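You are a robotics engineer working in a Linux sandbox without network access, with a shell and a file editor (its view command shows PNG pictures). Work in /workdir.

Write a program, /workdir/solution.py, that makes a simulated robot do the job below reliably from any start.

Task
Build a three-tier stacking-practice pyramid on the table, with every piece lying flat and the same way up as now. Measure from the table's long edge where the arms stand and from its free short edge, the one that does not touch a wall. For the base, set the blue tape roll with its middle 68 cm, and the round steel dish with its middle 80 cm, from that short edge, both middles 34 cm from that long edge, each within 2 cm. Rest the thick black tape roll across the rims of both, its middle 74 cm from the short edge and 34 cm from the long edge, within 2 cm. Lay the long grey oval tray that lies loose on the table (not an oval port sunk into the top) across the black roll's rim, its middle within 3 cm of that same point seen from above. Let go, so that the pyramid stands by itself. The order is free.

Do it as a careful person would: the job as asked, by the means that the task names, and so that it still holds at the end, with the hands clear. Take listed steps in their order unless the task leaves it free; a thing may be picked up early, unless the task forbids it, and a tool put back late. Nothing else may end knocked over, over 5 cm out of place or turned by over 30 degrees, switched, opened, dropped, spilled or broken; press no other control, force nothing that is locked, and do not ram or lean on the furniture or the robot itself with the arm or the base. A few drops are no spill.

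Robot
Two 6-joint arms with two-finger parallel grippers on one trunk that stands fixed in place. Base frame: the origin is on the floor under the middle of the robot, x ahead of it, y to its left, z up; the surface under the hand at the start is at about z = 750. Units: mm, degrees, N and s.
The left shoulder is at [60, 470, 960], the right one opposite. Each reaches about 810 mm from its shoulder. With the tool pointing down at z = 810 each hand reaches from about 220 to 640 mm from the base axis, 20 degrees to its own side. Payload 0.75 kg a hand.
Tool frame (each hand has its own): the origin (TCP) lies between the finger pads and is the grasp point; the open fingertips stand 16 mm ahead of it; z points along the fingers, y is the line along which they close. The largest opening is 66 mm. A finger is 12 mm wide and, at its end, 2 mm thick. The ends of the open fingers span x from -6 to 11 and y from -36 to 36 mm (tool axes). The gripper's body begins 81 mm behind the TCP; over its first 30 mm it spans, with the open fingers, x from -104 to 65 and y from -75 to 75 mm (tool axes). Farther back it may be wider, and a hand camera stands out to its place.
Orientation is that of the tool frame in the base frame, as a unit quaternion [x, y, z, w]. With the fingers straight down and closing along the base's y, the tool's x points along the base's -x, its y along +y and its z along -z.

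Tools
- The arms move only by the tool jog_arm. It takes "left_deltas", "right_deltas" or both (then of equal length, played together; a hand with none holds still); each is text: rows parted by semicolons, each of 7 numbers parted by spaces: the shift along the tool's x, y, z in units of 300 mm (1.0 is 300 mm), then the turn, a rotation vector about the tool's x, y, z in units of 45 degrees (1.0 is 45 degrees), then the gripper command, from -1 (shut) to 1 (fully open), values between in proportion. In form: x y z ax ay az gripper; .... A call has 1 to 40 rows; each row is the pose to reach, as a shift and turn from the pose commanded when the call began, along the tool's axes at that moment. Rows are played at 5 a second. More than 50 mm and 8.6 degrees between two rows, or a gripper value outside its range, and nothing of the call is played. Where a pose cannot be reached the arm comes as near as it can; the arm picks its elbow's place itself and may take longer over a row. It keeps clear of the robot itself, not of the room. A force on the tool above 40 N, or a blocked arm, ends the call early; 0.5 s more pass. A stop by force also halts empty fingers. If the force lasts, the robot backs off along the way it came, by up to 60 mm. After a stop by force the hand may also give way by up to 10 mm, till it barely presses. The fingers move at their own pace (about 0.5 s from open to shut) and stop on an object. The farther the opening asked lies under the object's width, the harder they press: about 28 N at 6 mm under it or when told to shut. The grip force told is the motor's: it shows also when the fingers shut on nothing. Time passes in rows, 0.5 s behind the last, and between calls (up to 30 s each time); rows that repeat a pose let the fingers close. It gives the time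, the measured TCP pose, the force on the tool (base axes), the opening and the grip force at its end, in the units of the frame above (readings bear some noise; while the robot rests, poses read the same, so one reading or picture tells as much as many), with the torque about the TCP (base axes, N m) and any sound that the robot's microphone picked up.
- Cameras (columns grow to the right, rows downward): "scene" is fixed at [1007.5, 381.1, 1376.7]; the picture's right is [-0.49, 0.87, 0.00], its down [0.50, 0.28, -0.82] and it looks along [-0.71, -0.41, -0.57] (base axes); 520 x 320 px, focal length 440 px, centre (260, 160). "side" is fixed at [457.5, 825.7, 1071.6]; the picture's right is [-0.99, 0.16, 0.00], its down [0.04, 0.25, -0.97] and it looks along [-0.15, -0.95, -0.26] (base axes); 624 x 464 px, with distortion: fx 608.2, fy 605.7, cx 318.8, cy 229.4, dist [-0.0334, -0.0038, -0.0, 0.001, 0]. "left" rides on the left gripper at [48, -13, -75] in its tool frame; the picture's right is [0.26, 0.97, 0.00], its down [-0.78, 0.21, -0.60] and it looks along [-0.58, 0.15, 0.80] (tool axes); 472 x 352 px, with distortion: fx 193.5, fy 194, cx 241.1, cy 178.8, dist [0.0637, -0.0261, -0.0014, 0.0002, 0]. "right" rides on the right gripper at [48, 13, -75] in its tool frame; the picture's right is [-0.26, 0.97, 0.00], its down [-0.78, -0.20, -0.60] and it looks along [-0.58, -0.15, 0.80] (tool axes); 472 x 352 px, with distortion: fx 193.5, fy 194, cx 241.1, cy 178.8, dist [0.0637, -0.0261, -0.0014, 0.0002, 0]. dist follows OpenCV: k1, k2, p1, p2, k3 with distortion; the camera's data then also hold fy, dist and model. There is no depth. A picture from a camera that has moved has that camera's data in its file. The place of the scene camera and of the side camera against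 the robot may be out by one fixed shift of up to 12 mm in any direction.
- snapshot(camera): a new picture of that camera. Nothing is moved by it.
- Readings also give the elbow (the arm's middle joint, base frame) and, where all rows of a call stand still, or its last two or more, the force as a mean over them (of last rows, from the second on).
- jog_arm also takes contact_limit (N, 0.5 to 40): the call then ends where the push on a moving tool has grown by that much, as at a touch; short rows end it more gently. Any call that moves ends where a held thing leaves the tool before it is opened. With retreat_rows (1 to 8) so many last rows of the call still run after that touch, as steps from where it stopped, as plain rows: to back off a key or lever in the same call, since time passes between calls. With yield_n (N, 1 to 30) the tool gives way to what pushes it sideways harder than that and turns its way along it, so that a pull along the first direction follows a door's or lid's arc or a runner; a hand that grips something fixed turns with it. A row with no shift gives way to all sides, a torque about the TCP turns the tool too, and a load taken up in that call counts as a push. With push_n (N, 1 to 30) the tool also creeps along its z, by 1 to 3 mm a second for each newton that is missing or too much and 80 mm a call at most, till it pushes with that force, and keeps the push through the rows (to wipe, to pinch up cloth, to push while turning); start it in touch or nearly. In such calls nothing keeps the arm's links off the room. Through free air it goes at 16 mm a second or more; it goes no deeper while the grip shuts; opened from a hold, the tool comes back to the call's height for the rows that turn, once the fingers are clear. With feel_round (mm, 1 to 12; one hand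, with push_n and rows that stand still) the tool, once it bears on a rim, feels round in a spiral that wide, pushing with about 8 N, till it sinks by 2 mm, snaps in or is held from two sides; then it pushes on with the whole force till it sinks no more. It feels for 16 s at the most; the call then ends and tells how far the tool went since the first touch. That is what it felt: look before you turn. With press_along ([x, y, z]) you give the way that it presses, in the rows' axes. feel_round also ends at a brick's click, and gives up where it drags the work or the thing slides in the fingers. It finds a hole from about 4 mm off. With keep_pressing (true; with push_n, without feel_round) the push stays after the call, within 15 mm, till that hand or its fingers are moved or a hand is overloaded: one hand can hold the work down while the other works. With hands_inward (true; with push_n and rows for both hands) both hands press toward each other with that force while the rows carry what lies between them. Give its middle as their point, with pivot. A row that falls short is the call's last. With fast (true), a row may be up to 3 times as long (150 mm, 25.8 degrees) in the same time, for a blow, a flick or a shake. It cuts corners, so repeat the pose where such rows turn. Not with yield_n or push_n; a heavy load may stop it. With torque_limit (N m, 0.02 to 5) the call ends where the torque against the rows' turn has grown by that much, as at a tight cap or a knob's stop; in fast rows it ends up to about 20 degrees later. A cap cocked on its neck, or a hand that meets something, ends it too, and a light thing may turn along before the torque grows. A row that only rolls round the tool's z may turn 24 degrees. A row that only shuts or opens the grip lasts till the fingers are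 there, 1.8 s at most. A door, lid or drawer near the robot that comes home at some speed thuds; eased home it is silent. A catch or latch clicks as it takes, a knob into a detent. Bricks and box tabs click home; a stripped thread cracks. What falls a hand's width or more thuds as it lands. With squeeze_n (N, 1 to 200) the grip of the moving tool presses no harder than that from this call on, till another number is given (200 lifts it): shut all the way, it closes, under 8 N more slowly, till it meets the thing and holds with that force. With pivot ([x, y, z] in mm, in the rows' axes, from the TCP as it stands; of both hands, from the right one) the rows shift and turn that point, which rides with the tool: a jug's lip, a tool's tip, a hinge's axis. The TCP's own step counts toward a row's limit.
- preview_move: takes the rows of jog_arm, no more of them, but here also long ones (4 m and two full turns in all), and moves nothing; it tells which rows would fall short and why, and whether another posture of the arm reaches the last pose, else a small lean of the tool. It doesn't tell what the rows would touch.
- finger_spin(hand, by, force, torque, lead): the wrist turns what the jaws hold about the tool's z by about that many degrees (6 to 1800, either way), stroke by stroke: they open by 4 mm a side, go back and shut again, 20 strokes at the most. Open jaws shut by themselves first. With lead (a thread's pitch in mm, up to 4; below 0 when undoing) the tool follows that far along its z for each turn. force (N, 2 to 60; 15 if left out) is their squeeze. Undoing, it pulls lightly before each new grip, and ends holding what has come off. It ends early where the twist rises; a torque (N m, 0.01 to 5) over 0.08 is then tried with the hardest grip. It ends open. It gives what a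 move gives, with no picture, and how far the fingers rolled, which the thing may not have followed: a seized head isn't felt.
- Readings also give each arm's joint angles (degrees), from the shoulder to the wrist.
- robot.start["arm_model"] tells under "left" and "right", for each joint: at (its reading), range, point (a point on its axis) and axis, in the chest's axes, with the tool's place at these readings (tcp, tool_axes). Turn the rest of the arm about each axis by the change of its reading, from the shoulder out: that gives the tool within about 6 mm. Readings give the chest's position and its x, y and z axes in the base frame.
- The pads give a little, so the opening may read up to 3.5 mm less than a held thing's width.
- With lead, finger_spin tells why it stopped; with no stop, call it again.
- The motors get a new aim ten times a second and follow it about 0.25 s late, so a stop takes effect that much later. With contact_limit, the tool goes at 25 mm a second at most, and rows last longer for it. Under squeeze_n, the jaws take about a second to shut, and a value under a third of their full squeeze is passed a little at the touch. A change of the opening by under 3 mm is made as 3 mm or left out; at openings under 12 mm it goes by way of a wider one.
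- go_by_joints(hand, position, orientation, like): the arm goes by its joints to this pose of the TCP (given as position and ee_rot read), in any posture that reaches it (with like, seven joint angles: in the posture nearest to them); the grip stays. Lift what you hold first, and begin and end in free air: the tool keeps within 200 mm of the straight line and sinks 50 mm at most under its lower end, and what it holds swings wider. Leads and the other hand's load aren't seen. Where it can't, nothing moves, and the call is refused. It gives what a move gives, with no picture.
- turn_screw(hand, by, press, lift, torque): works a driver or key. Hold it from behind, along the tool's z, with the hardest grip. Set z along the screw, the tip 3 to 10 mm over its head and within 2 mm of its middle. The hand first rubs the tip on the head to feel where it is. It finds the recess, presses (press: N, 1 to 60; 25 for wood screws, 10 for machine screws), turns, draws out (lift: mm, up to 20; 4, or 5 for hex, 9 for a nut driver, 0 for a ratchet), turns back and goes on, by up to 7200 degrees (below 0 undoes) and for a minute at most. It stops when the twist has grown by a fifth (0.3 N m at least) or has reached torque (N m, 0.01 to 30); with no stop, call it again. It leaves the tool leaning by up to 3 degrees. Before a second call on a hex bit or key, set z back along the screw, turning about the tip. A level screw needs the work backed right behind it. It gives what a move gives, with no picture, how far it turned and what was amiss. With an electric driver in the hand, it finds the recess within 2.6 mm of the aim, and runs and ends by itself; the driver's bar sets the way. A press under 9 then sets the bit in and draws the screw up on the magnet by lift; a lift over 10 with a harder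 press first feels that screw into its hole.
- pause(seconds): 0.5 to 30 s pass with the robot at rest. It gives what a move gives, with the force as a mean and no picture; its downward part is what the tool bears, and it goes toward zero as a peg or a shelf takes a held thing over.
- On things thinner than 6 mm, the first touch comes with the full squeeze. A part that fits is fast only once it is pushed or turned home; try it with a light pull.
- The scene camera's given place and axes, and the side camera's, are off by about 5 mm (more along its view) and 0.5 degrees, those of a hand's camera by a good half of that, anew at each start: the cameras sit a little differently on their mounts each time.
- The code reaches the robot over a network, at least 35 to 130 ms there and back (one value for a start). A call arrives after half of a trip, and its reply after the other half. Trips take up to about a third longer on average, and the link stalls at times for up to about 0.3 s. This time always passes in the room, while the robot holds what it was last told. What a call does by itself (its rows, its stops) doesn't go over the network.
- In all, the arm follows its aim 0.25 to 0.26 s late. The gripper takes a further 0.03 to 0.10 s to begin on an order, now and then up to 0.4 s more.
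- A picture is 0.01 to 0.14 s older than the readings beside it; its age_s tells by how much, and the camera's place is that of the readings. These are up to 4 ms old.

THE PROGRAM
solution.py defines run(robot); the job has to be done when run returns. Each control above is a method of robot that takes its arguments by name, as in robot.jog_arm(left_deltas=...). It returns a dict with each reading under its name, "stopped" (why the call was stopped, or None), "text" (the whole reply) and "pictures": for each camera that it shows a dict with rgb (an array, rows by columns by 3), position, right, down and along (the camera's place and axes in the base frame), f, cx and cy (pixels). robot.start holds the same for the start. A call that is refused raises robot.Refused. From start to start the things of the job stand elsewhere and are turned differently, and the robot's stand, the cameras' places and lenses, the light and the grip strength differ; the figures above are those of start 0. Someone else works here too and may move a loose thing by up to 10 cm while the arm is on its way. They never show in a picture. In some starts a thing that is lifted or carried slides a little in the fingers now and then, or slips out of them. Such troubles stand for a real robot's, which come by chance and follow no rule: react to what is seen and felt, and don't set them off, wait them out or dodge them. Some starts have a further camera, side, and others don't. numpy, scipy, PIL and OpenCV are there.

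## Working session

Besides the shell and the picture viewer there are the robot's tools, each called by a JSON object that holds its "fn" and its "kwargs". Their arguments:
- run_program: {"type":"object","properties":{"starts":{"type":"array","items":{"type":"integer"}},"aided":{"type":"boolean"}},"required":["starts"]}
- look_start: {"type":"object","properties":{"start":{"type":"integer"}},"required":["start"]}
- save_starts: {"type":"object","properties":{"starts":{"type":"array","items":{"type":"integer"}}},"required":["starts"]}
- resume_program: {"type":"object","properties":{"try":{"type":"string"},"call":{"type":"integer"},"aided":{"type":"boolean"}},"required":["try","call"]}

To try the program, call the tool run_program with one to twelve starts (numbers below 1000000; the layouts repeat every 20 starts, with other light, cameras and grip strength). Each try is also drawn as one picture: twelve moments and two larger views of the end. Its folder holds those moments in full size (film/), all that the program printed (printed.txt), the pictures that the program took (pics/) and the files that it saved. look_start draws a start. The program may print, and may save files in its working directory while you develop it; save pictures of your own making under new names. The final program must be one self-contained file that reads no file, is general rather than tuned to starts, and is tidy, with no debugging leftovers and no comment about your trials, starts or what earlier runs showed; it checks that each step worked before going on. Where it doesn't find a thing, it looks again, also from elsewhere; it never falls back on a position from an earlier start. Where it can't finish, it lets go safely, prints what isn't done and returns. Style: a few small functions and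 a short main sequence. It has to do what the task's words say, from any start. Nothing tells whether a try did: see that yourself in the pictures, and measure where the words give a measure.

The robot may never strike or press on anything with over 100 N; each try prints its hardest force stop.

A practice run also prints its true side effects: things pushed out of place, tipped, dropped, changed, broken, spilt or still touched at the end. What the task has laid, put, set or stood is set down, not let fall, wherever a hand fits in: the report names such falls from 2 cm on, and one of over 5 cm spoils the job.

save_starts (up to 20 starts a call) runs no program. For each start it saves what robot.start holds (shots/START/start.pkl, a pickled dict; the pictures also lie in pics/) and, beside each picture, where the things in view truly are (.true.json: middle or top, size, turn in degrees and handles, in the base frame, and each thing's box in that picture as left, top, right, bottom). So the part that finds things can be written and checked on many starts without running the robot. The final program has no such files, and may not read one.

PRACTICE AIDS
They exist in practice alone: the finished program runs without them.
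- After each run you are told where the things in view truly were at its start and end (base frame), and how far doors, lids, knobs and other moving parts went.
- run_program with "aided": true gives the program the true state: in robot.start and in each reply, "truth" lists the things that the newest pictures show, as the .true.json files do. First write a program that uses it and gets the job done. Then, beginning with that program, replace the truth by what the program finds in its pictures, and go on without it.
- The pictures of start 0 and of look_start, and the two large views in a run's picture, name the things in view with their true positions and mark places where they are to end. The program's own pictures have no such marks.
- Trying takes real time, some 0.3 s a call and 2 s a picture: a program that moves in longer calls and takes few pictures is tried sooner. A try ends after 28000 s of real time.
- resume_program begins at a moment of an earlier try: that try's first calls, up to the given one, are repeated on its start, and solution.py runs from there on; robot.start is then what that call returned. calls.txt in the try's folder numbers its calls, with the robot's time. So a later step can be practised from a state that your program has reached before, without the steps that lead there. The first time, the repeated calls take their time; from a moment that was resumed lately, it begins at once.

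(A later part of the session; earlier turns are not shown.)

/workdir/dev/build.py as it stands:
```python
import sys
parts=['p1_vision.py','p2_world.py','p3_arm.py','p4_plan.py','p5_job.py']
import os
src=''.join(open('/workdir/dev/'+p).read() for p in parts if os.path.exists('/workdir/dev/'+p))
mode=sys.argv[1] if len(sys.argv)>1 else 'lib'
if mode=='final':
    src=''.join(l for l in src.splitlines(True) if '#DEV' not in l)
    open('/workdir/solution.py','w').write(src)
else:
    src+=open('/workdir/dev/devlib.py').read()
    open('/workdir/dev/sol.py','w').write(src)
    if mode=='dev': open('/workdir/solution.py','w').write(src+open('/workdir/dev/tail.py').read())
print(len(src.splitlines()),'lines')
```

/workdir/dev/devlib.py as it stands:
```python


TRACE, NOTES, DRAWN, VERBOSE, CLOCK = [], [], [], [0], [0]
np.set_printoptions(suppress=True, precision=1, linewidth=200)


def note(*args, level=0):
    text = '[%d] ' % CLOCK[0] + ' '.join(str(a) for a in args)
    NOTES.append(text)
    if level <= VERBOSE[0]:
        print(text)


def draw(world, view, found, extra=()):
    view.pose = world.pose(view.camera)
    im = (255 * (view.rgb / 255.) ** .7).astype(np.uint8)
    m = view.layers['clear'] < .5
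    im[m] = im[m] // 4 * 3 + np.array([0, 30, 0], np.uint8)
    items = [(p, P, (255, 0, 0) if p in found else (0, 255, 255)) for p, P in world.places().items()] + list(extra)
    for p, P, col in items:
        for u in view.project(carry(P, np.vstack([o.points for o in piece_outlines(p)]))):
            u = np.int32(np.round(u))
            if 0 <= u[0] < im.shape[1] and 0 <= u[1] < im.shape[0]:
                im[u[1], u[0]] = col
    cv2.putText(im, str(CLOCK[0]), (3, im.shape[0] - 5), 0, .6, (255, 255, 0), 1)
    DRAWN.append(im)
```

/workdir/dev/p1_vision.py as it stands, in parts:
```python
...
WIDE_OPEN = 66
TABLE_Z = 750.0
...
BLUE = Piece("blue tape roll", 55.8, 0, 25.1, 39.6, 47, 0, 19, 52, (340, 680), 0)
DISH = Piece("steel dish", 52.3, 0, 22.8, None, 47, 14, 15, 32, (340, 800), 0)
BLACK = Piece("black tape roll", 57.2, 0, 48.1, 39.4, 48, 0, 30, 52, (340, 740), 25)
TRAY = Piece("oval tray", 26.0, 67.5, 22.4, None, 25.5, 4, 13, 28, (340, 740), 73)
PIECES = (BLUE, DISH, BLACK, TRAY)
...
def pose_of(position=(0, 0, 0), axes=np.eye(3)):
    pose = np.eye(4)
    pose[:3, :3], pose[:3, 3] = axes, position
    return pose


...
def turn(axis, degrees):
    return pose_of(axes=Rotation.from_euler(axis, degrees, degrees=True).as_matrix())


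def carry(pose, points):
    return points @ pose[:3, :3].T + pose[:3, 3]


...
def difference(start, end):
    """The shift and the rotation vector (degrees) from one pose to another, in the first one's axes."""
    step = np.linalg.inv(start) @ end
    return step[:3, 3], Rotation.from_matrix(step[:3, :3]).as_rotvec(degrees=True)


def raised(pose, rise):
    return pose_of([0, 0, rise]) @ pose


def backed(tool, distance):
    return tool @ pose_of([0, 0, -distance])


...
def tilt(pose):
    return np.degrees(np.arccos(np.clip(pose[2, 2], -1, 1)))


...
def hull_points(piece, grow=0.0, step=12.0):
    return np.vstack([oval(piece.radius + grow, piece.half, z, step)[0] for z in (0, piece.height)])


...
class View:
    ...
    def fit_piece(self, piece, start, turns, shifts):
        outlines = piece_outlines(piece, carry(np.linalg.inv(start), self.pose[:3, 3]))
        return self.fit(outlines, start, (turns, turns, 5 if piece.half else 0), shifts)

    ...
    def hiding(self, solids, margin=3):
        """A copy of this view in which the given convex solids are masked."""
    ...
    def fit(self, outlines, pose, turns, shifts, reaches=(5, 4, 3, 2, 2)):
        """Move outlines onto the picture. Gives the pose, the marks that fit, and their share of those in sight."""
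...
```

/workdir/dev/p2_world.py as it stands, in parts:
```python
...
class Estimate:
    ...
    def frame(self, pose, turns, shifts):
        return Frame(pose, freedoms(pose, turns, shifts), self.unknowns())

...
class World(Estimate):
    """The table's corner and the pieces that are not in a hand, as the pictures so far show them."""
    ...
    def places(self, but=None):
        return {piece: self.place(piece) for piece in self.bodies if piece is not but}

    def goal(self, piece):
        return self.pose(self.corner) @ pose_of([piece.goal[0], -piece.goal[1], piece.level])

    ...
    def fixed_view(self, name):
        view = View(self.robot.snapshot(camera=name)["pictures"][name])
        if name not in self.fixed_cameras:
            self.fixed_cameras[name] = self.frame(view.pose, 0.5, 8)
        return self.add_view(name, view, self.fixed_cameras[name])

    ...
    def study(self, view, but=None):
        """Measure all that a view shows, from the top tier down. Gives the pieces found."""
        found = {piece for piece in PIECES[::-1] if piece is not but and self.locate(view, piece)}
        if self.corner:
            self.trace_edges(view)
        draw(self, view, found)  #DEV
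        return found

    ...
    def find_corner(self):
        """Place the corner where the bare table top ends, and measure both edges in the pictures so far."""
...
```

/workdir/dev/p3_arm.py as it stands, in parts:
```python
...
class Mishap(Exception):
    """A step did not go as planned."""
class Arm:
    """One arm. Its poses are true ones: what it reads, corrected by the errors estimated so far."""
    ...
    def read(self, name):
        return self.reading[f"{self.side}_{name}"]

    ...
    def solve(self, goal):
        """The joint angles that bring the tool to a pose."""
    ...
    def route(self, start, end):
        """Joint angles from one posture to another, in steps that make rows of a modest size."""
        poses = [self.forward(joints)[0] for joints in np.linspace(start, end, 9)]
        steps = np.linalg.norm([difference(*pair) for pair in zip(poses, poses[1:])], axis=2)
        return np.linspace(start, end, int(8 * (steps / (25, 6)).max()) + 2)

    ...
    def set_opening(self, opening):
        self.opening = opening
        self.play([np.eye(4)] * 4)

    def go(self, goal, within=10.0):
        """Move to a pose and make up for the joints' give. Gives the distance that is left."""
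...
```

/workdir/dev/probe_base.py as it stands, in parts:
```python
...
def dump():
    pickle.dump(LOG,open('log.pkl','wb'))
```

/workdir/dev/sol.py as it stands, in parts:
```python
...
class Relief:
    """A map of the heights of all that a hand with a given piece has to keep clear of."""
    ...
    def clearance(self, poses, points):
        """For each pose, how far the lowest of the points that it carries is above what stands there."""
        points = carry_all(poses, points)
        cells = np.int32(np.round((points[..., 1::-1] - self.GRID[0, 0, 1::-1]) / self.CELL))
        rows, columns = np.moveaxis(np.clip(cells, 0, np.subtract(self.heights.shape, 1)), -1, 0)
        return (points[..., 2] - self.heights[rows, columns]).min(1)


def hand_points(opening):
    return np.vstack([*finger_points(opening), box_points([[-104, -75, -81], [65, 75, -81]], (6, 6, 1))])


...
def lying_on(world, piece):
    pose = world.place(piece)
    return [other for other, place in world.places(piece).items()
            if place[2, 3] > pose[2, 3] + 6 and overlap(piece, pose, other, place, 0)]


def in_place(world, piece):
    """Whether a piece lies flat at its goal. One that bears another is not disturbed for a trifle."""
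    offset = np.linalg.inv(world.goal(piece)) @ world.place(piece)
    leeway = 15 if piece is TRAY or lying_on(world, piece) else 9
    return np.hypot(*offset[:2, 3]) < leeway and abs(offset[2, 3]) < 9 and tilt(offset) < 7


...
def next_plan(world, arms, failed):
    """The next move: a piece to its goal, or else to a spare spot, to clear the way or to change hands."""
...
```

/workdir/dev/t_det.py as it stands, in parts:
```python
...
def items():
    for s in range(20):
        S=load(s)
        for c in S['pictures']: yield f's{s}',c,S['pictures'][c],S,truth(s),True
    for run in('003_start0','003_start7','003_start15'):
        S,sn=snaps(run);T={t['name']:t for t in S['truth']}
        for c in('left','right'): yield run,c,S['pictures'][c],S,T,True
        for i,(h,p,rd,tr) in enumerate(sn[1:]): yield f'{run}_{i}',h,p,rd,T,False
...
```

```bash
cd /workdir/dev && cat > p5_job.py <<'E'


# ---------------------------------------------------------------- the job

def post(x, y, z, yaw, lean=0):
    """A pose to look from: the hand points down and leans toward the side that its camera faces."""
    return pose_of((x, y, z)) @ turn("z", yaw) @ turn("y", 180 - lean)


REST = {"left": post(340, 390, 1070, -80, 10), "right": post(340, -390, 1070, 80, 10)}
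SITE_POSTS = {"left": [post(380, 120, 1020, -90), post(400, 160, 1020, -10, 10)],
              "right": [post(380, -120, 1020, 90), post(400, -160, 1020, 10, 10)]}
CORNER_POSTS = [post(350, 400, 1080, 0, -10), post(330, 560, 1050, 70, 10),
                post(310, 640, 1050, 130, 15), post(280, 660, 950, 130, 22)]
OVERHEAD_Z = TABLE_Z + 180


def look_from(arm, pose, within=40):
    arm.go(pose, within)
    return arm.world.study(arm.view())


def survey(world, left, right):
    """Find the pieces and the table's corner, from enough sides to learn the errors of both arms."""
    world.study(world.fixed_view("scene"))
    for arm in (right, left):
        for pose in (arm.pose(), *SITE_POSTS[arm.side], REST[arm.side]):
            look_from(arm, pose)
    for shift in ((0, 0, 0), (-50, -40, 0), (60, 50, 0)):
        for pose in CORNER_POSTS:
            look_from(left, pose_of(shift) @ pose)
        if world.find_corner():
            return left.go(REST["left"], 40)
    raise Mishap("the table's corner was not found")


def glances(world, arms):
    """Looks at the table from ever new places, each giving the pieces that it shows."""
    yield world.study(world.fixed_view("scene"))
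    for arm in arms:
        yield world.study(arm.view())
    for arm in arms:
        seen = set().union(*(look_from(arm, pose) for pose in SITE_POSTS[arm.side]))
        yield seen | look_from(arm, REST[arm.side])


def find_pieces(world, arms, seen):
    """Look until each piece has been seen, but for those under another: near its last place, then anywhere."""
    for _ in range(2):
        for found in glances(world, arms):
            seen = seen | found
            missing = [piece for piece in PIECES
                       if piece not in seen and not (piece in world.bodies and lying_on(world, piece))]
            if not missing:
                return
        for piece in missing:
            world.bodies.pop(piece, None)
    raise Mishap(f"the {missing[0].name} is not to be seen")


def overhead(tool):
    return backed(tool, max(40, (tool[2, 3] - OVERHEAD_Z) / tool[2, 2]))


def grasp(world, plan):
    """Close in on a piece's wall, looking again on the way, and pinch it."""
    piece, arm, grip, _ = plan
    planned = world.place(piece)
    for stand_off, within in ((overhead, 15), (lambda tool: backed(tool, piece.depth + 28), 8)):
        found = look_from(arm, stand_off(world.place(piece) @ grip), within)
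        if piece not in found or (np.linalg.norm(difference(planned, world.place(piece)), axis=1) > (15, 10)).any():
            raise Mishap(f"the {piece.name} is not where it was")
    arm.set_opening(piece.opening)
    if arm.go(world.place(piece) @ grip, 2.5) > 7:
        raise Mishap(f"the fingers did not get round the {piece.name}")
    world.study(arm.view())
    note('at grasp', *difference(world.place(piece) @ grip, arm.pose()))  #DEV
    arm.set_opening(0)
    note('shut', arm.read('opening'), *difference(world.place(piece) @ grip, arm.pose()), arm.read('wrist_force'))  #DEV


def look_at_load(world, arm, piece, hold):
    """The pose of a held piece in the tool's frame, sought near `hold`; None if it is not seen there."""
    view, tool = arm.view(), arm.pose()
    starts = [tool @ turn("xy", angles) @ hold for angles in product((0, -8, 8), (0, -10, 10))]
    pose, marks, share = max((view.fit_piece(piece, start, 6, 5) for start in starts), key=lambda fit: len(fit[1].points))
    held = share > 0.55 and len(marks.points) > 14
    note('load', '%.2f' % share, len(marks.points), *difference(tool @ hold, pose), 'tilt %.1f' % tilt(pose), pose[:3, 3], arm.read('opening'))  #DEV
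    world.study(view.hiding([carry(pose, hull_points(piece, 4))]), but=piece)
    DRAWN.pop(); draw(world, view, (), [(piece, arm.pose() @ np.linalg.inv(tool) @ pose, (255, 255, 0))])  #DEV
    return np.linalg.inv(tool) @ pose if held else None


def carry_over(relief, plan, hold):
    """Bring the load above its target, no higher than the things on the way call for."""
    piece, arm, _, target = plan
    points = np.vstack([carry(hold, hull_points(piece, 12)), hand_points(20)])
    ends = [arm.pose(), target @ np.linalg.inv(hold)]
    heights = [(end @ hold)[2, 3] for end in ends]
    for height in np.arange(max(heights[0], heights[1] + 35), OVERHEAD_Z, 8):
        start, end = (raised(end, height - now) for end, now in zip(ends, heights))
        way = np.array([arm.pose(joints) for joints in arm.route(arm.solve(start), arm.solve(end))])
        if relief.clearance(way, points).min() > 22:
            break
    note('carry at %.0f' % (height - TABLE_Z))  #DEV
    if height > heights[0] + 5:
        arm.go(start, 8)
    arm.go(end, 8)


def transfer(world, plan):
    """Take a piece, carry it to its target and lower it until it stands."""
    piece, arm, grip, target = plan
    grasp(world, plan)
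    relief, place = Relief(world, piece), world.place(piece)
    tool = arm.pose()
    del world.bodies[piece]
    arm.go(raised(tool, 42), 8)
    hold = look_at_load(world, arm, piece, np.linalg.inv(tool) @ place)
    if hold is None:
        arm.go(tool, 4)
        raise Mishap(f"the {piece.name} did not come up in the fingers")
    carry_over(relief, plan, hold)
    seen = look_at_load(world, arm, piece, hold)
    hold = hold if seen is None else seen
    arm.go(raised(target, -1) @ np.linalg.inv(hold), 2.5)
    world.bodies[piece] = world.frame(target, (0.5, 0.5, 5), (6, 6, 0.7))


def withdraw(world, plan):
    """Let go, draw the fingers out, look at the result and go to rest. Gives the pieces seen."""
    arm = plan.arm
    arm.set_opening(max(arm.opening, plan.piece.opening))
    arm.go(backed(arm.pose(), plan.piece.depth + 30), 12)
    arm.opening = WIDE_OPEN
    seen = look_from(arm, overhead(arm.pose()))
    return seen | look_from(arm, REST[arm.side])


def build(world, arms):
    """Move piece after piece until the pictures show all of them in place."""
    failed, seen = [], set()
    for _ in range(16):
        find_pieces(world, arms, seen)
        compare(world)  #DEV
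        if all(in_place(world, piece) for piece in PIECES):
            return
        plan = next_plan(world, arms, failed)
        try:
            transfer(world, plan)
        except Mishap as mishap:
            print(f"Trying again: {mishap}.")
            failed.append(plan)
        seen = withdraw(world, plan)
    raise Mishap("too many attempts have failed")


def run(robot):
    world = World(robot)
    arms = [Arm(world, side) for side in ("left", "right")]
    try:
        survey(world, *arms)
        build(world, arms)
        print("The pyramid stands.")
    except (Mishap, robot.Refused) as mishap:
        undone = [piece.name for piece in PIECES if not (world.corner and piece in world.bodies and in_place(world, piece))]
        print(f"Stopped: {mishap}. Not in place: {', '.join(undone)}.")
E
cat >> devlib.py <<'E'


TRUE = {}
TRUE_NAME = {BLUE: 'masking tape', BLACK: 'duct tape', DISH: 'steel parts dish', TRAY: 'left cable port cover'}


def compare(world):
    out = []
    for p, P in world.places().items():
        e = (np.linalg.inv(world.goal(p)) @ P)[:3, 3]
        s = '%s %s t%.0f' % (p.name[:5], np.round(e).astype(int), tilt(P))
        if TRUE_NAME[p] in TRUE and 'left table side' in TRUE:
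            top = TRUE['left table side']['top']
            s += ' d%s' % np.round(e[:2] - (np.array(TRUE[TRUE_NAME[p]]['centre'][:2]) - [top[0] - 400 + p.goal[0], top[1] + 740 - p.goal[1]])).astype(int)
        out.append(s)
    note('state', ' | '.join(out))
E
cat > tail.py <<'E'


class Logged:
    def __init__(self, robot):
        self.robot, self.start, self.Refused, self.log = robot, robot.start, robot.Refused, []
        self.remember(robot.start)

    def remember(self, reply):
        for t in reply.get('truth') or ():
            TRUE[t['name']] = t

    def __getattr__(self, name):
        def call(**kw):
            reply = getattr(self.robot, name)(**kw)
            self.log.append((name, kw, reply))
            CLOCK[0] = len(self.log)
            self.remember(reply)
            return reply
        return call


_run = run


def run(robot):
    import pickle, time, traceback
    robot, t = Logged(robot), time.process_time()
    try:
        _run(robot)
    except Exception:
        traceback.print_exc()
        NOTES.append(traceback.format_exc())
    print('calls', len(robot.log), 'cpu %.0f' % (time.process_time() - t))
    pickle.dump((robot.start, robot.log), open('log.pkl', 'wb'))
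    open('notes.txt', 'w').write('\n'.join(NOTES) + '\n')
    ims = [cv2.resize(im, (472, 352)) if im.shape[1] != 472 else im for im in DRAWN]
    ims += [0 * ims[0]] * (-len(ims) % 16)
    for k in range(0, len(ims), 16):
        cv2.imwrite('m%d.jpg' % (k // 16), np.vstack([np.hstack(ims[k + 4 * r:k + 4 * r + 4]) for r in range(4)])[..., ::-1])
E
python build.py dev
```

```text
959 lines
```

{"fn": "run_program", "kwargs": {"starts": [0], "aided": true}}

```text
start 0: the program ran to its end; ended at 298 s after 242 calls; force stops 0; side effects: none; picture: runs/004_start0/film.png
truly, at the start (base frame, mm): masking tape middle [402.0, 287.0, 762.0], turned -90.0 degrees; left table side top [550.0, 10.0, 750.0], turned -90.0 degrees; steel parts dish middle [479.0, -198.0, 762.0], turned -14.0 degrees; duct tape middle [328.0, 92.0, 774.0], turned 47.0 degrees; left cable port cover middle [227.0, -246.0, 761.0], turned -90.0 degrees; slotted screw middle [520.0, 356.0, 787.0], turned to 1080.0 degrees (shut 0.0, open 1080.0); small cross-head screw middle [520.0, 406.0, 787.0], turned to 1080.0 degrees (shut 0.0, open 1080.0); screw practice block middle [520.0, 406.0, 767.0], turned -90.0 degrees
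truly, at the end (base frame, mm): masking tape middle [494.0, 70.0, 762.0], turned -93.0 degrees; left table side top [550.0, 10.0, 750.0], turned -90.0 degrees; steel parts dish middle [491.0, -51.0, 762.0], turned -17.0 degrees; duct tape middle [487.0, 10.0, 799.0], turned 93.0 degrees; left cable port cover middle [494.0, 6.0, 834.0], turned -166.0 degrees; small cross-head screw middle [520.0, 406.0, 787.0], turned to 1080.0 degrees (shut 0.0, open 1080.0); slotted screw middle [520.0, 356.0, 787.0], turned to 1080.0 degrees (shut 0.0, open 1080.0); big cross-head screw middle [520.0, 456.0, 788.0], turned to 1080.0 degrees (shut 0.0, open 1080.0); screw practice block middle [520.0, 406.0, 767.0], turned -90.0 degrees; steel stud plate middle [350.0, 600.0, 762.0], turned -90.0 degrees; battery tester slider middle [525.0, 652.0, 778.0], slid to -0.0 (shut 0.0, open 16.0); battery tester middle [550.0, 620.0, 765.0], turned -90.0 degrees
truly, parts that move: slotted screw turns from 0 (shut) to 1080 (open) degrees: 1080 at the start, 1080 to 1080 on the way, 1080 at the end; small cross-head screw turns from 0 (shut) to 1080 (open) degrees: 1080 at the start, 1080 to 1080 on the way, 1080 at the end; big cross-head screw turns from 0 (shut) to 1080 (open) degrees: 1080 at the start, 1080 to 1080 on the way, 1080 at the end; battery tester slider slides from 0 (shut) to 16 (open) mm: -0 at the start, -0 to -0 on the way, -0 at the end; test box switch turns from -9 (shut) to 9 (open) degrees: -9 at the start, -9 to -9 on the way, -9 at the end
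6] t0 d[-2 -3]
[145] plan black tape roll left cost 34 tilt 20 at [32.6 35.4] turn 30 r [397.7 551.5] to [493.4  11.5 775. ]
[153] at grasp [0.6 0.4 1.8] [-0.1  0.4 -0.2]
[154] shut 20.0 [-0.2  0.3  1.6] [-0.1  0.3  0.1] [-8.7, 8.9, 4.8]
[157] load 0.52 11 [ 5.1  0.6 -8.7] [5.9 0.1 3. ] tilt 5.8 [336.4  83.7 785.1] 20.0
Trying again: the black tape roll did not come up in the fingers.
[164] new body black tape roll [333.9  81.2 749.8] tilt 0.2 [15.9 13.2  6. ]
[167] state oval  [-264 -258  -73] t1 d[-1 -2] | blue  [ 2 -3  0] t1 d[-2 -3] | steel [ 0 -4  0] t0 d[-1 -3] | black [-159   70  -25] t0 d[-1 -3]
[167] plan black tape roll left cost 35 tilt 20 at [-27.3 -39.7] turn -45 r [430.4 550.6] to [492.7  12.  775. ]
[174] at grasp [0.4 0.3 0.8] [0.  0.1 0. ]
[175] shut 20.0 [-0.5  0.7  0.7] [0.1 0.1 0. ] [-6.3, 10.4, 4.1]
[178] load 0.48 11 [-5.9 -3.5 -5.3] [ 2.6  9.9 -2.4] tilt 10.3 [326.9  77.3 787.2] 20.0
Trying again: the black tape roll did not come up in the fingers.
[185] new body black tape roll [336.1  79.7 749.7] tilt 0.1 [7.5 1.5 8.5]
[188] state oval  [-264 -259  -73] t1 d[-1 -3] | blue  [ 2 -3  0] t1 d[-2 -3] | steel [ 0 -4  0] t0 d[-1 -3] | black [-157   67  -25] t0 d[-1 -3]
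[188] plan black tape roll left cost 35 tilt 20 at [44.7 17.7] turn 45 r [425.7 551. ] to [491.9  12.3 775. ]
[193] new body blue tape roll [493.1  68.1 750.4] tilt 0.7 [ 5.3 34.7 30. ]
[197] at grasp [-1.3 -1.   0.9] [0.  0.2 0.3]
[198] shut 20.3 [-1.  -1.9  1.7] [0.1 0.3 0.3] [-10.4, 9.5, 3.2]
[201] load 0.58 15 [  1.5   6.5 -11.9] [13.7 -0.9  2.3] tilt 14.3 [335.7  86.8 779.4] 19.7
[201] carry at 60
[205] load 0.47 14 [ 4.5 -6.9  2.7] [-6.3 -3.4  5.6] tilt 7.5 [502.4   8.7 814.1] 19.7
[216] state oval  [-265 -259  -73] t1 d[-2 -3] | blue  [ 1 -4  0] t1 d[-3 -4] | steel [-1 -4  0] t0 d[-2 -3] | black [-2  1 -1] t1 d[-3 -4]
[216] plan oval tray right cost 44 tilt 30 at [ 2.8 26.2] turn -60 r [241.1 543. ] to [493.2  13.3 823. ]
[224] at grasp [2.  1.2 0.8] [ 0.1  0.2 -0.5]
[225] shut 2.6 [1.5 1.6 1. ] [-0.   0.3  0.3] [-8.0, -4.0, 8.4]
[228] load 1.00 18 [-0.8  0.2 -4.8] [ 8.9 -2.1  2.2] tilt 8.3 [ 228.5 -244.8  786.9] 1.4
[228] carry at 108
[232] load 0.95 21 [ 5.7 -1.1 -1.5] [-0.2 -6.3  7. ] tilt 5.6 [491.1  13.8 862.6] 1.4
[242] new body black tape roll [489.4   8.7 774.8] tilt 0.2 [  6.5 125.6  10.1]
[242] state blue  [ 0 -4  0] t1 d[-4 -4] | steel [-1 -4  0] t0 d[-2 -3] | black [-3 -5  0] t0 d[ 0 -5] | oval  [ 1 -8  1] t0 d[-3 -4]
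The pyramid stands.
calls 242 cpu 15
```

View /workdir/runs/004_start0/film.png

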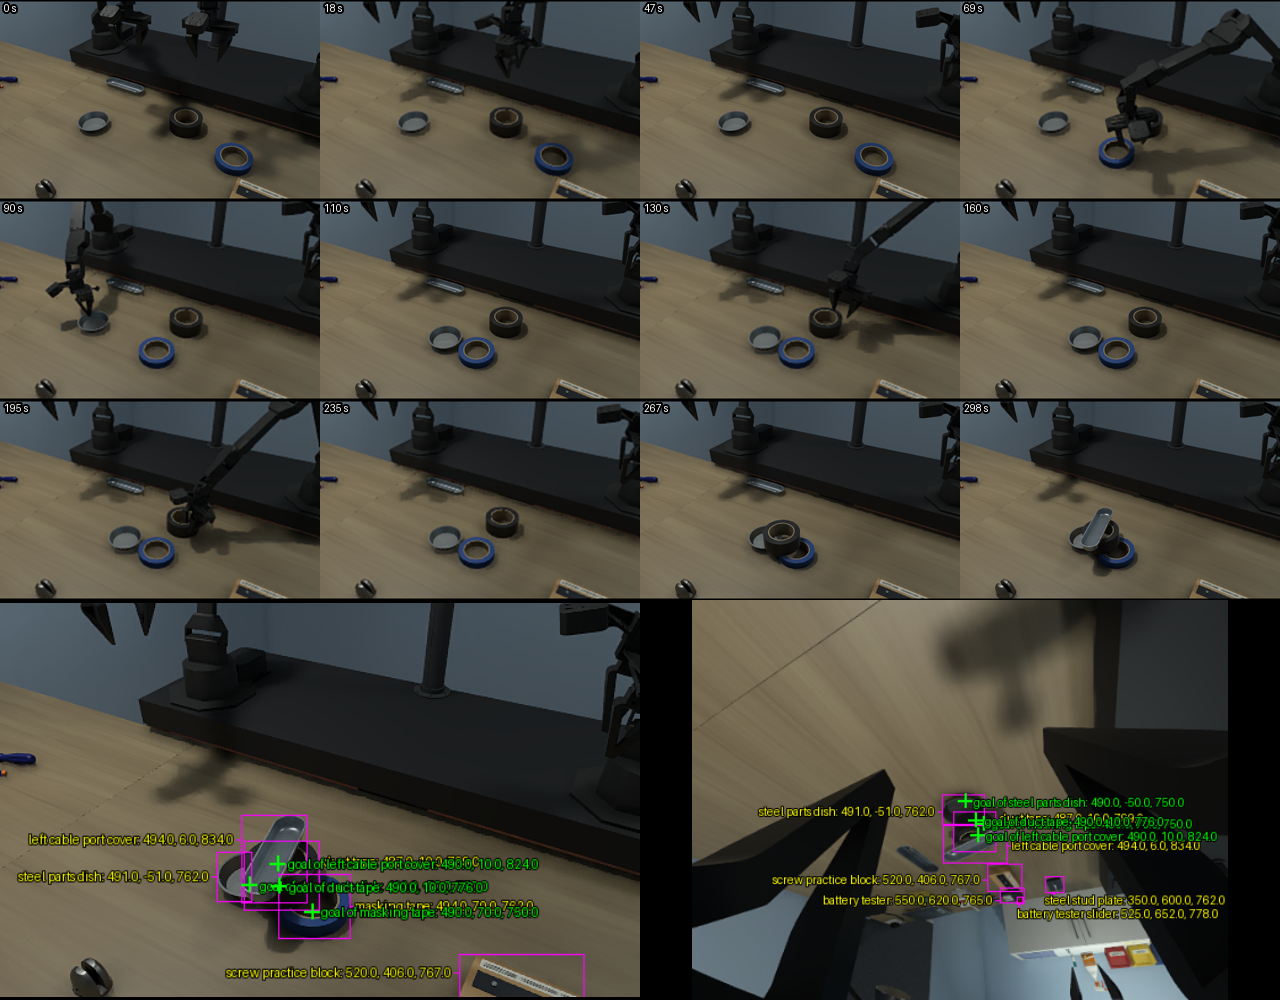

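```bash
cd /workdir/runs/004_start0; ls; cut -c1-190 notes.txt | sed -n 1,400p | awk 'NR>18' | head -150
```

```text
calls.txt
film
film.png
log.pkl
m0.jpg
m1.jpg
m2.jpg
m3.jpg
m4.jpg
m5.jpg
notes.txt
pics
printed.txt
solution.py
[28] state oval  [-263 -254  -73] t1 d[0 2] | black [-165   81  -26] t0 d[-3 -1] | steel [ -14 -146    0] t1 d[-3  2] | blue  [-92 217   0] t0 d[-4  0]
[28] plan blue tape roll left cost 13 tilt 0 at [-28.2  37.8] turn -0 r [346.  543.8] to [492.6  68.8 750. ]
[29]   go left [372.8 322.5 930. ] err [ 1.2 -4.  13.5] 1.9 F [0.6, 0.7, 5.8] r386
[31]   go left [373.2 323.  819.5] err [ 0.1 -2.2  0.4] 0.2 F [3.3, -1.7, 6.4] r351
[34]   go left [373.2 323.1 772.4] err [-0.2 -1.5  0.4] 0.1 F [2.8, -1.9, 6.7] r346
[35] at grasp [ 1.  -1.3 -0.2] [-0.2 -0.4 -0. ]
[36] shut 15.4 [ 1.1 -1.2  0.5] [ 0.1 -0.4  0. ] [7.3, -3.1, 10.5]
[37]   go left [373.3 321.5 813.9] err [ -8.1   4.3 -13.3] 2.1 F [-0.4, -0.9, -11.4] r350
[38]   go left [373.3 321.5 813.9] err [ 0.7  0.2 -0.8] 0.4 F [-0.9, -0.5, -11.0] r350
[39] load 0.94 29 [-1.6 -2.3 -0.1] [-3.5  0.4  0.5] tilt 3.6 [400.4 283.  791.7] 15.4
[39] carry at 42
[40]   go left [466.4 106.2 815.6] err [ 4.8 -0.6 14.9] 1.8 F [-17.2, 15.7, -1.3] r555
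[41]   go left [466.4 106.2 815.6] err [2.1 1.1 0.2] 0.5 F [-14.8, 13.4, 1.0] r555
[42] load 0.94 29 [-0.3  0.  -0.4] [ 0.1  0.2 -0. ] tilt 0.4 [494.7  70.1 791.4] 15.4
[43]   go left [466.5 106.2 773.1] err [ 1.1 -2.4  3.9] 0.3 F [6.3, -5.2, 5.1] r552
[44]   go left [466.5 106.2 773.1] err [-0.3 -2.1  0.5] 0.6 F [16.0, -14.1, 5.7] r552
[46]   go left [464.  102.7 820.7] err [ -3.2   7.  -23.2] 2.6 F [-1.0, 1.8, -8.0] r556
[47]   go left [464.  102.7 820.7] err [ 0.6 -0.1  3.1] 0.3 F [17.9, -15.3, -3.4] r556
[48]   go left [463.2  96.4 930. ] err [-1.6 -0.3 -0.9] 0.3 F [-1.9, 2.7, -7.7] r581
[50]   go left [ 340.  390. 1070.] err [-1.5  2.1  7. ] 1.7 F [11.3, -2.1, 6.3] r414
[52] state oval  [-265 -255  -73] t1 d[-2  1] | black [-166   81  -26] t0 d[-4 -1] | steel [ -15 -148    1] t1 d[-4  0] | blue  [-1 -1  0] t0 d[-5 -1]
[52] plan steel dish right cost 4 tilt 14 at [-19.3 -45.3] turn -0 r [420.2 513.1] to [493.4 -50.1 750. ]
[53]   go right [ 440.7 -274.5  930. ] err [-4.9 -5.1  3.4] 0.4 F [-9.9, -5.9, 0.6] r423
[55]   go right [ 453.8 -251.3  816.5] err [5.9 1.8 5.3] 0.8 F [4.9, 0.4, 5.7] r415
[56]   go right [ 453.8 -251.3  816.5] err [-0.4  1.7 -1. ] 0.3 F [1.5, 1.1, 4.9] r415
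[59]   go right [ 459.1 -242.4  774.6] err [-4.3 -4.1 -2.1] 1.0 F [-12.5, -7.3, 5.1] r420
[60]   go right [ 459.1 -242.4  774.6] err [ 0.5  0.2 -0.7] 0.2 F [-11.0, -5.5, 5.4] r420
[61] at grasp [ 1.2 -0.2 -0.7] [0.  0.1 0.1]
[62] shut 4.9 [ 0.6  1.4 -1.3] [-0.2  0.1  0.2] [-10.4, -6.0, 5.0]
[63]   go right [ 459.  -241.2  818.1] err [ -5.7  -2.8 -19.2] 2.1 F [-1.7, -1.6, -10.5] r423
[64]   go right [ 459.  -241.2  818.1] err [0.3 0.2 1.7] 0.3 F [-1.4, -1.8, -11.3] r423
[65] load 1.00 20 [-1.6 -2.9 -6.1] [-7.8  5.   4.2] tilt 9.9 [ 477.9 -200.3  787.5] 3.2
[65] carry at 54
[66]   go right [ 460.2 -241.   835.4] err [-0.2  0.1  0.8] 0.4 F [0.2, 0.6, -9.3] r427
[67]   go right [470.1 -93.4 827.2] err [ 4.5  0.4 16.7] 1.6 F [-9.9, -9.1, 3.1] r483
[68]   go right [470.1 -93.4 827.2] err [1.9 0.5 2.1] 0.4 F [-5.8, -6.0, 3.8] r483
[69] load 1.00 20 [ 0.5  1.7 -1.4] [ 0.8 -0.7 -0. ] tilt 1.4 [496.1 -48.  804.4] 3.2
[70]   go right [469.9 -94.7 775.1] err [0.9 2.6 2. ] 0.4 F [-1.8, -1.0, 4.9] r483
[71]   go right [469.9 -94.7 775.1] err [0.9 2.5 1.7] 0.5 F [2.9, 3.0, 3.1] r483
[72]   go right [469.9 -94.7 775.1] err [0.2 2.  0.8] 0.4 F [5.1, 5.2, 3.8] r483
[74]   go right [ 460.6 -109.1  815.9] err [ -5.   -3.3 -20.9] 1.7 F [12.6, 11.5, -9.3] r469
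[75]   go right [ 460.6 -109.1  815.9] err [-3.8 -2.8 -3.1] 1.0 F [1.0, 0.0, -9.5] r469
[76]   go right [ 432.5 -150.4  930. ] err [1.9 3.3 6.4] 1.2 F [13.5, 11.1, -3.2] r450
[78]   go right [ 340. -390. 1070.] err [ 0.4 -4.4  3.8] 1.1 F [13.5, 2.8, 6.1] r414
[79] new body black tape roll [329.6  98.9 749.7] tilt 0.7 [ 2.9 36.9 25.4]
[80] state oval  [-264 -255  -73] t1 d[-1  1] | black [-164   81  -25] t1 d[-2 -1] | blue  [ 0 -1  0] t0 d[-4 -1] | steel [-2 -1  0] t0 d[-3  0]
[80] plan black tape roll left cost 33 tilt 20 at [14. 46.] turn -0 r [380.8 552.3] to [493.7  10.7 775. ]
[81]   go left [289.8 151.6 930. ] err [-0.4  1.5  5. ] 1.3 F [0.0, -0.6, 5.8] r376
[83]   go left [322.7 143.  839. ] err [-0.5 -1.  -0.6] 0.2 F [-1.1, 0.0, 6.2] r372
[86]   go left [342.1 138.  784.5] err [-4.5  1.2 -1.7] 0.5 F [-7.1, 7.2, 6.1] r381
[87]   go left [342.1 138.  784.5] err [ 1.3  0.7 -1.4] 0.1 F [-7.4, 8.0, 5.1] r381
[88] at grasp [0.4 1.  2.6] [-0.3  0.7  0.1]
[89] shut 20.3 [0.7 0.5 3. ] [-0.2  0.8  0.1] [-8.4, 10.1, 3.3]
[90]   go left [343.3 138.  823.6] err [ -3.2   5.6 -17.5] 2.2 F [-2.0, 0.3, -11.7] r386
[91]   go left [343.3 138.  823.6] err [ 1.3  1.9 -0.1] 0.2 F [1.3, 1.5, -12.3] r386
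[92] load 0.73 8 [-3.5 -4.2  8.1] [-4.   1.9 -2.7] tilt 5.0 [327.2  88.7 800.8] 20.0
[93]   go left [343.3 138.  781.6] err [ 7.8 -8.8 19.5] 2.8 F [1.5, -2.3, 3.6] r382
[94]   go left [343.3 138.  781.6] err [ 0.8 -1.   1.5] 0.4 F [0.2, -0.3, 6.8] r382
[96]   go left [322.9 142.4 838.9] err [ -1.2   1.7 -12. ] 1.6 F [7.8, -10.8, -7.3] r372
[97]   go left [322.9 142.4 838.9] err [-1.3  0.2 -0.4] 0.3 F [7.0, -12.1, -6.4] r372
[98]   go left [288.9 151.2 930. ] err [ 0.8  4.2 -0.6] 0.4 F [2.7, -1.1, -8.8] r377
[99] new body black tape roll [331.8  91.9 749.7] tilt 0.3 [19.2 14.2  9.2]
[100]   go left [ 340.  390. 1070.] err [-1.  -1.6 -1.6] 1.5 F [0.8, -1.2, -8.4] r414
[102] state oval  [-263 -256  -73] t1 d[0 0] | blue  [ 1 -2  0] t0 d[-3 -2] | steel [-1 -2  0] t0 d[-2 -1] | black [-161   80  -26] t0 d[-3 -2]
[102] plan black tape roll left cost 33 tilt 20 at [-48.   -3.4] turn -0 r [385.5 551.8] to [492.7  11.2 775. ]
[103]   go left [283.8 140.8 930. ] err [ 2.7  2.9 11.2] 2.0 F [1.9, 0.2, 6.1] r378
[105]   go left [284.1 107.6 839.2] err [ 0.7  1.3 -2. ] 0.6 F [-0.9, 3.4, 6.0] r376
[108]   go left [284.3  88.1 784.7] err [-2.3  2.  -1.5] 0.6 F [-5.0, 9.6, 6.7] r386
[109]   go left [284.3  88.1 784.7] err [-1.1 -0.6 -0.5] 0.3 F [-5.2, 9.6, 5.7] r386
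[110] at grasp [ 0.2 -1.1  0.7] [-0.   0.3  0.1]
[111] shut 18.0 [-0.7 -0.8  0.5] [-0.1  0.2  0.1] [-5.5, 8.2, 4.6]
[112]   go left [283.6  87.3 826.6] err [ -4.1   6.7 -19.1] 2.2 F [1.2, 0.6, -11.6] r391
[113]   go left [283.6  87.3 826.6] err [-0.3 -0.4 -0.3] 0.2 F [5.3, -5.1, -9.6] r391
[114] load 0.46 11 [-6.2 -3.9 -5. ] [ 1.5  6.4 -2.8] tilt 6.8 [325.9  87.2 786.4] 18.0
[115]   go left [283.6  87.3 784.6] err [ 5.7 -8.6 19.1] 2.8 F [2.7, -1.5, 3.6] r387
[116]   go left [283.6  87.3 784.6] err [ 0.1 -2.   0.5] 0.4 F [1.1, -3.4, 4.7] r387
[118]   go left [282.3 107.2 840.1] err [ -2.2  -0.  -12.1] 1.3 F [6.4, -11.3, -7.2] r376
[119]   go left [282.3 107.2 840.1] err [-0.7  0.8  0.5] 0.3 F [6.7, -9.9, -6.9] r376
[120]   go left [281.7 139.8 930. ] err [-1.1  2.  -2.4] 0.4 F [-0.8, -1.7, -9.1] r379
[121] new body black tape roll [330.5  88.5 749.6] tilt 0.1 [5.8 3.6 5.9]
[122]   go left [ 340.  390. 1070.] err [-1.4  2.2  2.2] 1.6 F [1.2, -2.1, -8.2] r414
[124] state oval  [-264 -257  -73] t1 d[-1 -1] | blue  [ 1 -3  0] t1 d[-3 -3] | steel [-1 -3  1] t0 d[-2 -2] | black [-163   76  -26] t0 d[-2 -3]
[124] plan black tape roll left cost 33 tilt 20 at [-41.8 -23.9] turn -15 r [397.9 550.7] to [492.6  12.  775. ]
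[125]   go left [264.3 111.1 930. ] err [6.  2.3 7.4] 1.7 F [1.7, -0.7, 6.4] r380
[127]   go left [279.7  80.8 839.2] err [-1.5  3.3 -2.7] 0.8 F [-4.9, 9.7, 3.7] r385
[130]   go left [288.7  63.1 784.7] err [-0.8  1.8 -0.1] 0.3 F [-4.9, 10.4, 5.4] r399
[131] at grasp [2.1 0.  0.2] [ 0.1  0.4 -0.1]
[132] shut 18.8 [0.8 0.2 0.7] [ 0.   0.1 -0.1] [-5.0, 10.5, 3.3]
[133]   go left [288.8  63.8 826. ] err [ -3.7   4.8 -19.5] 2.3 F [1.0, 1.2, -13.2] r402
[134]   go left [288.8  63.8 826. ] err [-0.9 -0.4 -1.2] 0.3 F [0.7, -0.4, -11.8] r402
[135] load 0.32 9 [ -4.3  -7.8 -10.8] [-1.6 11.  -2.9] tilt 11.2 [325.4  79.6 780.3] 18.8
[136]   go left [288.8  63.8 784. ] err [  5.1 -10.   22. ] 2.6 F [1.2, -1.9, 4.5] r398
[137]   go left [288.8  63.8 784. ] err [ 1.3 -2.3  1.4] 0.3 F [0.6, -1.6, 8.9] r398
[139]   go left [281.3  81.  840.5] err [ -3.6   2.9 -13.7] 1.2 F [6.1, -10.7, -8.0] r385
[140]   go left [281.3  81.  840.5] err [-1.7  3.3 -2.4] 0.5 F [2.3, -4.0, -7.9] r385
[141]   go left [265.4 113.8 930. ] err [ 1.6 -3.   2.4] 0.7 F [4.2, -9.3, -4.2] r379
[142] new body black tape roll [330.4  83.5 749.7] tilt 0.1 [8.6 5.  6.6]
[143]   go left [ 340.  390. 1070.] err [-1.6  3.7 -3.4] 1.6 F [1.5, -1.9, -7.3] r414
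[145] state oval  [-264 -258  -73] t1 d[-1 -2] | blue  [ 1 -3  0] t1 d[-3 -3] | steel [-1 -4  0] t1 d[-2 -3] | black [-163   72  -26] t0 d[-2 -3]
[145] plan black tape roll left cost 34 tilt 20 at [32.6 35.4] turn 30 r [397.7 551.5] to [493.4  11.5 775. ]
[146]   go left [321.9 151.1 930. ] err [ 4.8  2.7 11. ] 1.7 F [1.5, 0.0, 5.7] r381
[148]   go left [347.6 131.3 839.5] err [-5.7  0.6 -2.5] 1.0 F [-7.6, 8.8, 3.8] r384
[151]   go left [363.1 119.1 784.9] err [-0.7  2.8  0.2] 0.5 F [-7.1, 8.2, 5.3] r397
[152]   go left [363.1 119.1 784.9] err [ 0.1  0.6 -1. ] 0.2 F [-7.9, 8.2, 4.2] r397
[153] at grasp [0.6 0.4 1.8] [-0.1  0.4 -0.2]
[154] shut 20.0 [-0.2  0.3  1.6] [-0.1  0.3  0.1] [-8.7, 8.9, 4.8]
[155]   go left [364.6 118.6 825.7] err [ -3.    4.1 -20.2] 2.2 F [0.9, -0.8, -12.5] r402
[156]   go left [364.6 118.6 825.7] err [ 0.4 -0.2  1. ] 0.1 F [2.1, -1.1, -12.0] r402
[157] load 0.52 11 [ 5.1  0.6 -8.7] [5.9 0.1 3. ] tilt 5.8 [336.4  83.7 785.1] 20.0
[158]   go left [364.6 118.6 783.7] err [ 5.9 -7.3 19.6] 2.1 F [2.4, -1.3, 4.5] r399
[159]   go left [364.6 118.6 783.7] err [-0.3 -1.2  1.5] 0.4 F [2.0, -3.4, 7.1] r399
[161]   go left [348.1 130.6 840.8] err [  1.2   2.4 -12.9] 1.3 F [8.0, -10.8, -7.5] r384
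[162]   go left [348.1 130.6 840.8] err [-1.7 -0.7  0.5] 0.4 F [8.1, -12.1, -7.0] r384
[163]   go left [322.  150.5 930. ] err [ 0.8 -1.2  1.7] 0.6 F [8.1, -9.3, -3.1] r381
[164] new body black tape roll [333.9  81.2 749.8] tilt 0.2 [15.9 13.2  6. ]
[165]   go left [ 340.  390. 1070.] err [-0.9  3.8 -3.1] 1.4 F [1.2, -2.6, -7.7] r414
[167] state oval  [-264 -258  -73] t1 d[-1 -2] | blue  [ 2 -3  0] t1 d[-2 -3] | steel [ 0 -4  0] t0 d[-1 -3] | black [-159   70  -25] t0 d[-1 -3]
[167] plan black tape roll left cost 35 tilt 20 at [-27.3 -39.7] turn -45 r [430.4 550.6] to [492.7  12.  775. ]
[168]   go left [264.   75.2 930. ] err [2.7 5.  6. ] 1.6 F [-3.5, 10.1, 0.8] r414
[170]   go left [290.1  54.7 839.6] err [-1.1 -3.1  0. ] 0.6 F [-5.7, 8.2, 4.0] r418
[173]   go left [305.7  42.5 785.1] err [-0.3 -0.1  0.3] 0.2 F [-5.9, 10.2, 5.6] r430
[174] at grasp [0.4 0.3 0.8] [0.  0.1 0. ]
[175] shut 20.0 [-0.5  0.7  0.7] [0.1 0.1 0. ] [-6.3, 10.4, 4.1]
[176]   go left [306.7  42.6 826.8] err [ -2.8   7.4 -21.9] 2.4 F [-0.2, 1.2, -11.7] r433
[177]   go left [306.7  42.6 826.8] err [ 0.6 -1.3 -0.3] 0.3 F [0.9, 2.0, -12.3] r433
[178] load 0.48 11 [-5.9 -3.5 -5.3] [ 2.6  9.9 -2.4] tilt 10.3 [326.9  77.3 787.2] 20.0
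[179]   go left [306.7  42.6 784.8] err [ 3.  -9.8 22.9] 2.7 F [0.6, -2.5, 3.0] r430
[180]   go left [306.7  42.6 784.8] err [-0.7 -0.3  0.8] 0.3 F [-0.2, -3.1, 3.4] r430
[182]   go left [289.9  55.4 842. ] err [  2.5   4.  -12.6] 1.3 F [6.8, -11.9, -6.8] r417
[183]   go left [289.9  55.4 842. ] err [ 0.   2.4 -0.8] 0.7 F [4.7, -6.2, -7.6] r417
[184]   go left [265.2  77.5 930. ] err [-0.4 -1.2  1.4] 1.0 F [7.6, -13.5, -2.7] r414
[185] new body black tape roll [336.1  79.7 749.7] tilt 0.1 [7.5 1.5 8.5]
[186]   go left [ 340.  390. 1070.] err [ 1.6 -0.5 -4.5] 1.7 F [3.3, -1.9, -7.0] r414
[188] state oval  [-264 -259  -73] t1 d[-1 -3] | blue  [ 2 -3  0] t1 d[-2 -3] | steel [ 0 -4  0] t0 d[-1 -3] | black [-157   67  -25] t0 d[-1 -3]
[188] plan black tape roll left cost 35 tilt 20 at [44.7 17.7] turn 45 r [425.7 551. ] to [491.9  12.3 775. ]
[189]   go left [356.6 144.2 930. ] err [ 3.9  3.1 14.2] 1.6 F [2.2, 0.2, 6.0] r407
[190]   go left [356.6 144.2 930. ] err [ 0.3 -0.8  0.2] 0.1 F [2.0, -1.3, 5.9] r407
[192]   go left [371.2 114.6 839.6] err [-2.7  1.6 -4.3] 0.5 F [-8.7, 8.2, 1.7] r413
[193] new body blue tape roll [493.1  68.1 750.4] tilt 0.7 [ 5.3 34.7 30. ]
[195]   go left [379.9  96.8 785.1] err [0.6 2.9 0.6] 0.3 F [-6.6, 8.0, 5.8] r426
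[196]   go left [379.9  96.8 785.1] err [-0.1 -1.7 -0. ] 0.4 F [-6.2, 7.7, 3.4] r426
[197] at grasp [-1.3 -1.   0.9] [0.  0.2 0.3]
[198] shut 20.3 [-1.  -1.9  1.7] [0.1 0.3 0.3] [-10.4, 9.5, 3.2]
[199]   go left [378.9  94.7 826. ] err [ -4.2   4.8 -20.7] 2.1 F [0.8, 0.6, -12.4] r430
[200]   go left [378.9  94.7 826. ] err [-0.9  1.3 -1. ] 0.6 F [0.4, 0.7, -12.0] r430
[201] load 0.58 15 [  1.5   6.5 -11.9] [13.7 -0.9  2.3] tilt 14.3 [335.7  86.8 779.4] 19.7
[201] carry at 60
[202]   go left [377.9  95.5 856. ] err [-0.7 -0.2  0.2] 0.5 F [0.1, -0.2, -11.2] r436
[203]   go left [510.   55.7 852.2] err [-0.3 -3.8 21.2] 1.2 F [-14.3, 12.1, -0.1] r510
[204]   go left [510.   55.7 852.2] err [ 2.3 -1.7  1.2] 0.4 F [-5.8, 4.0, 2.3] r510
```

View /workdir/runs/004_start0/m1.jpg

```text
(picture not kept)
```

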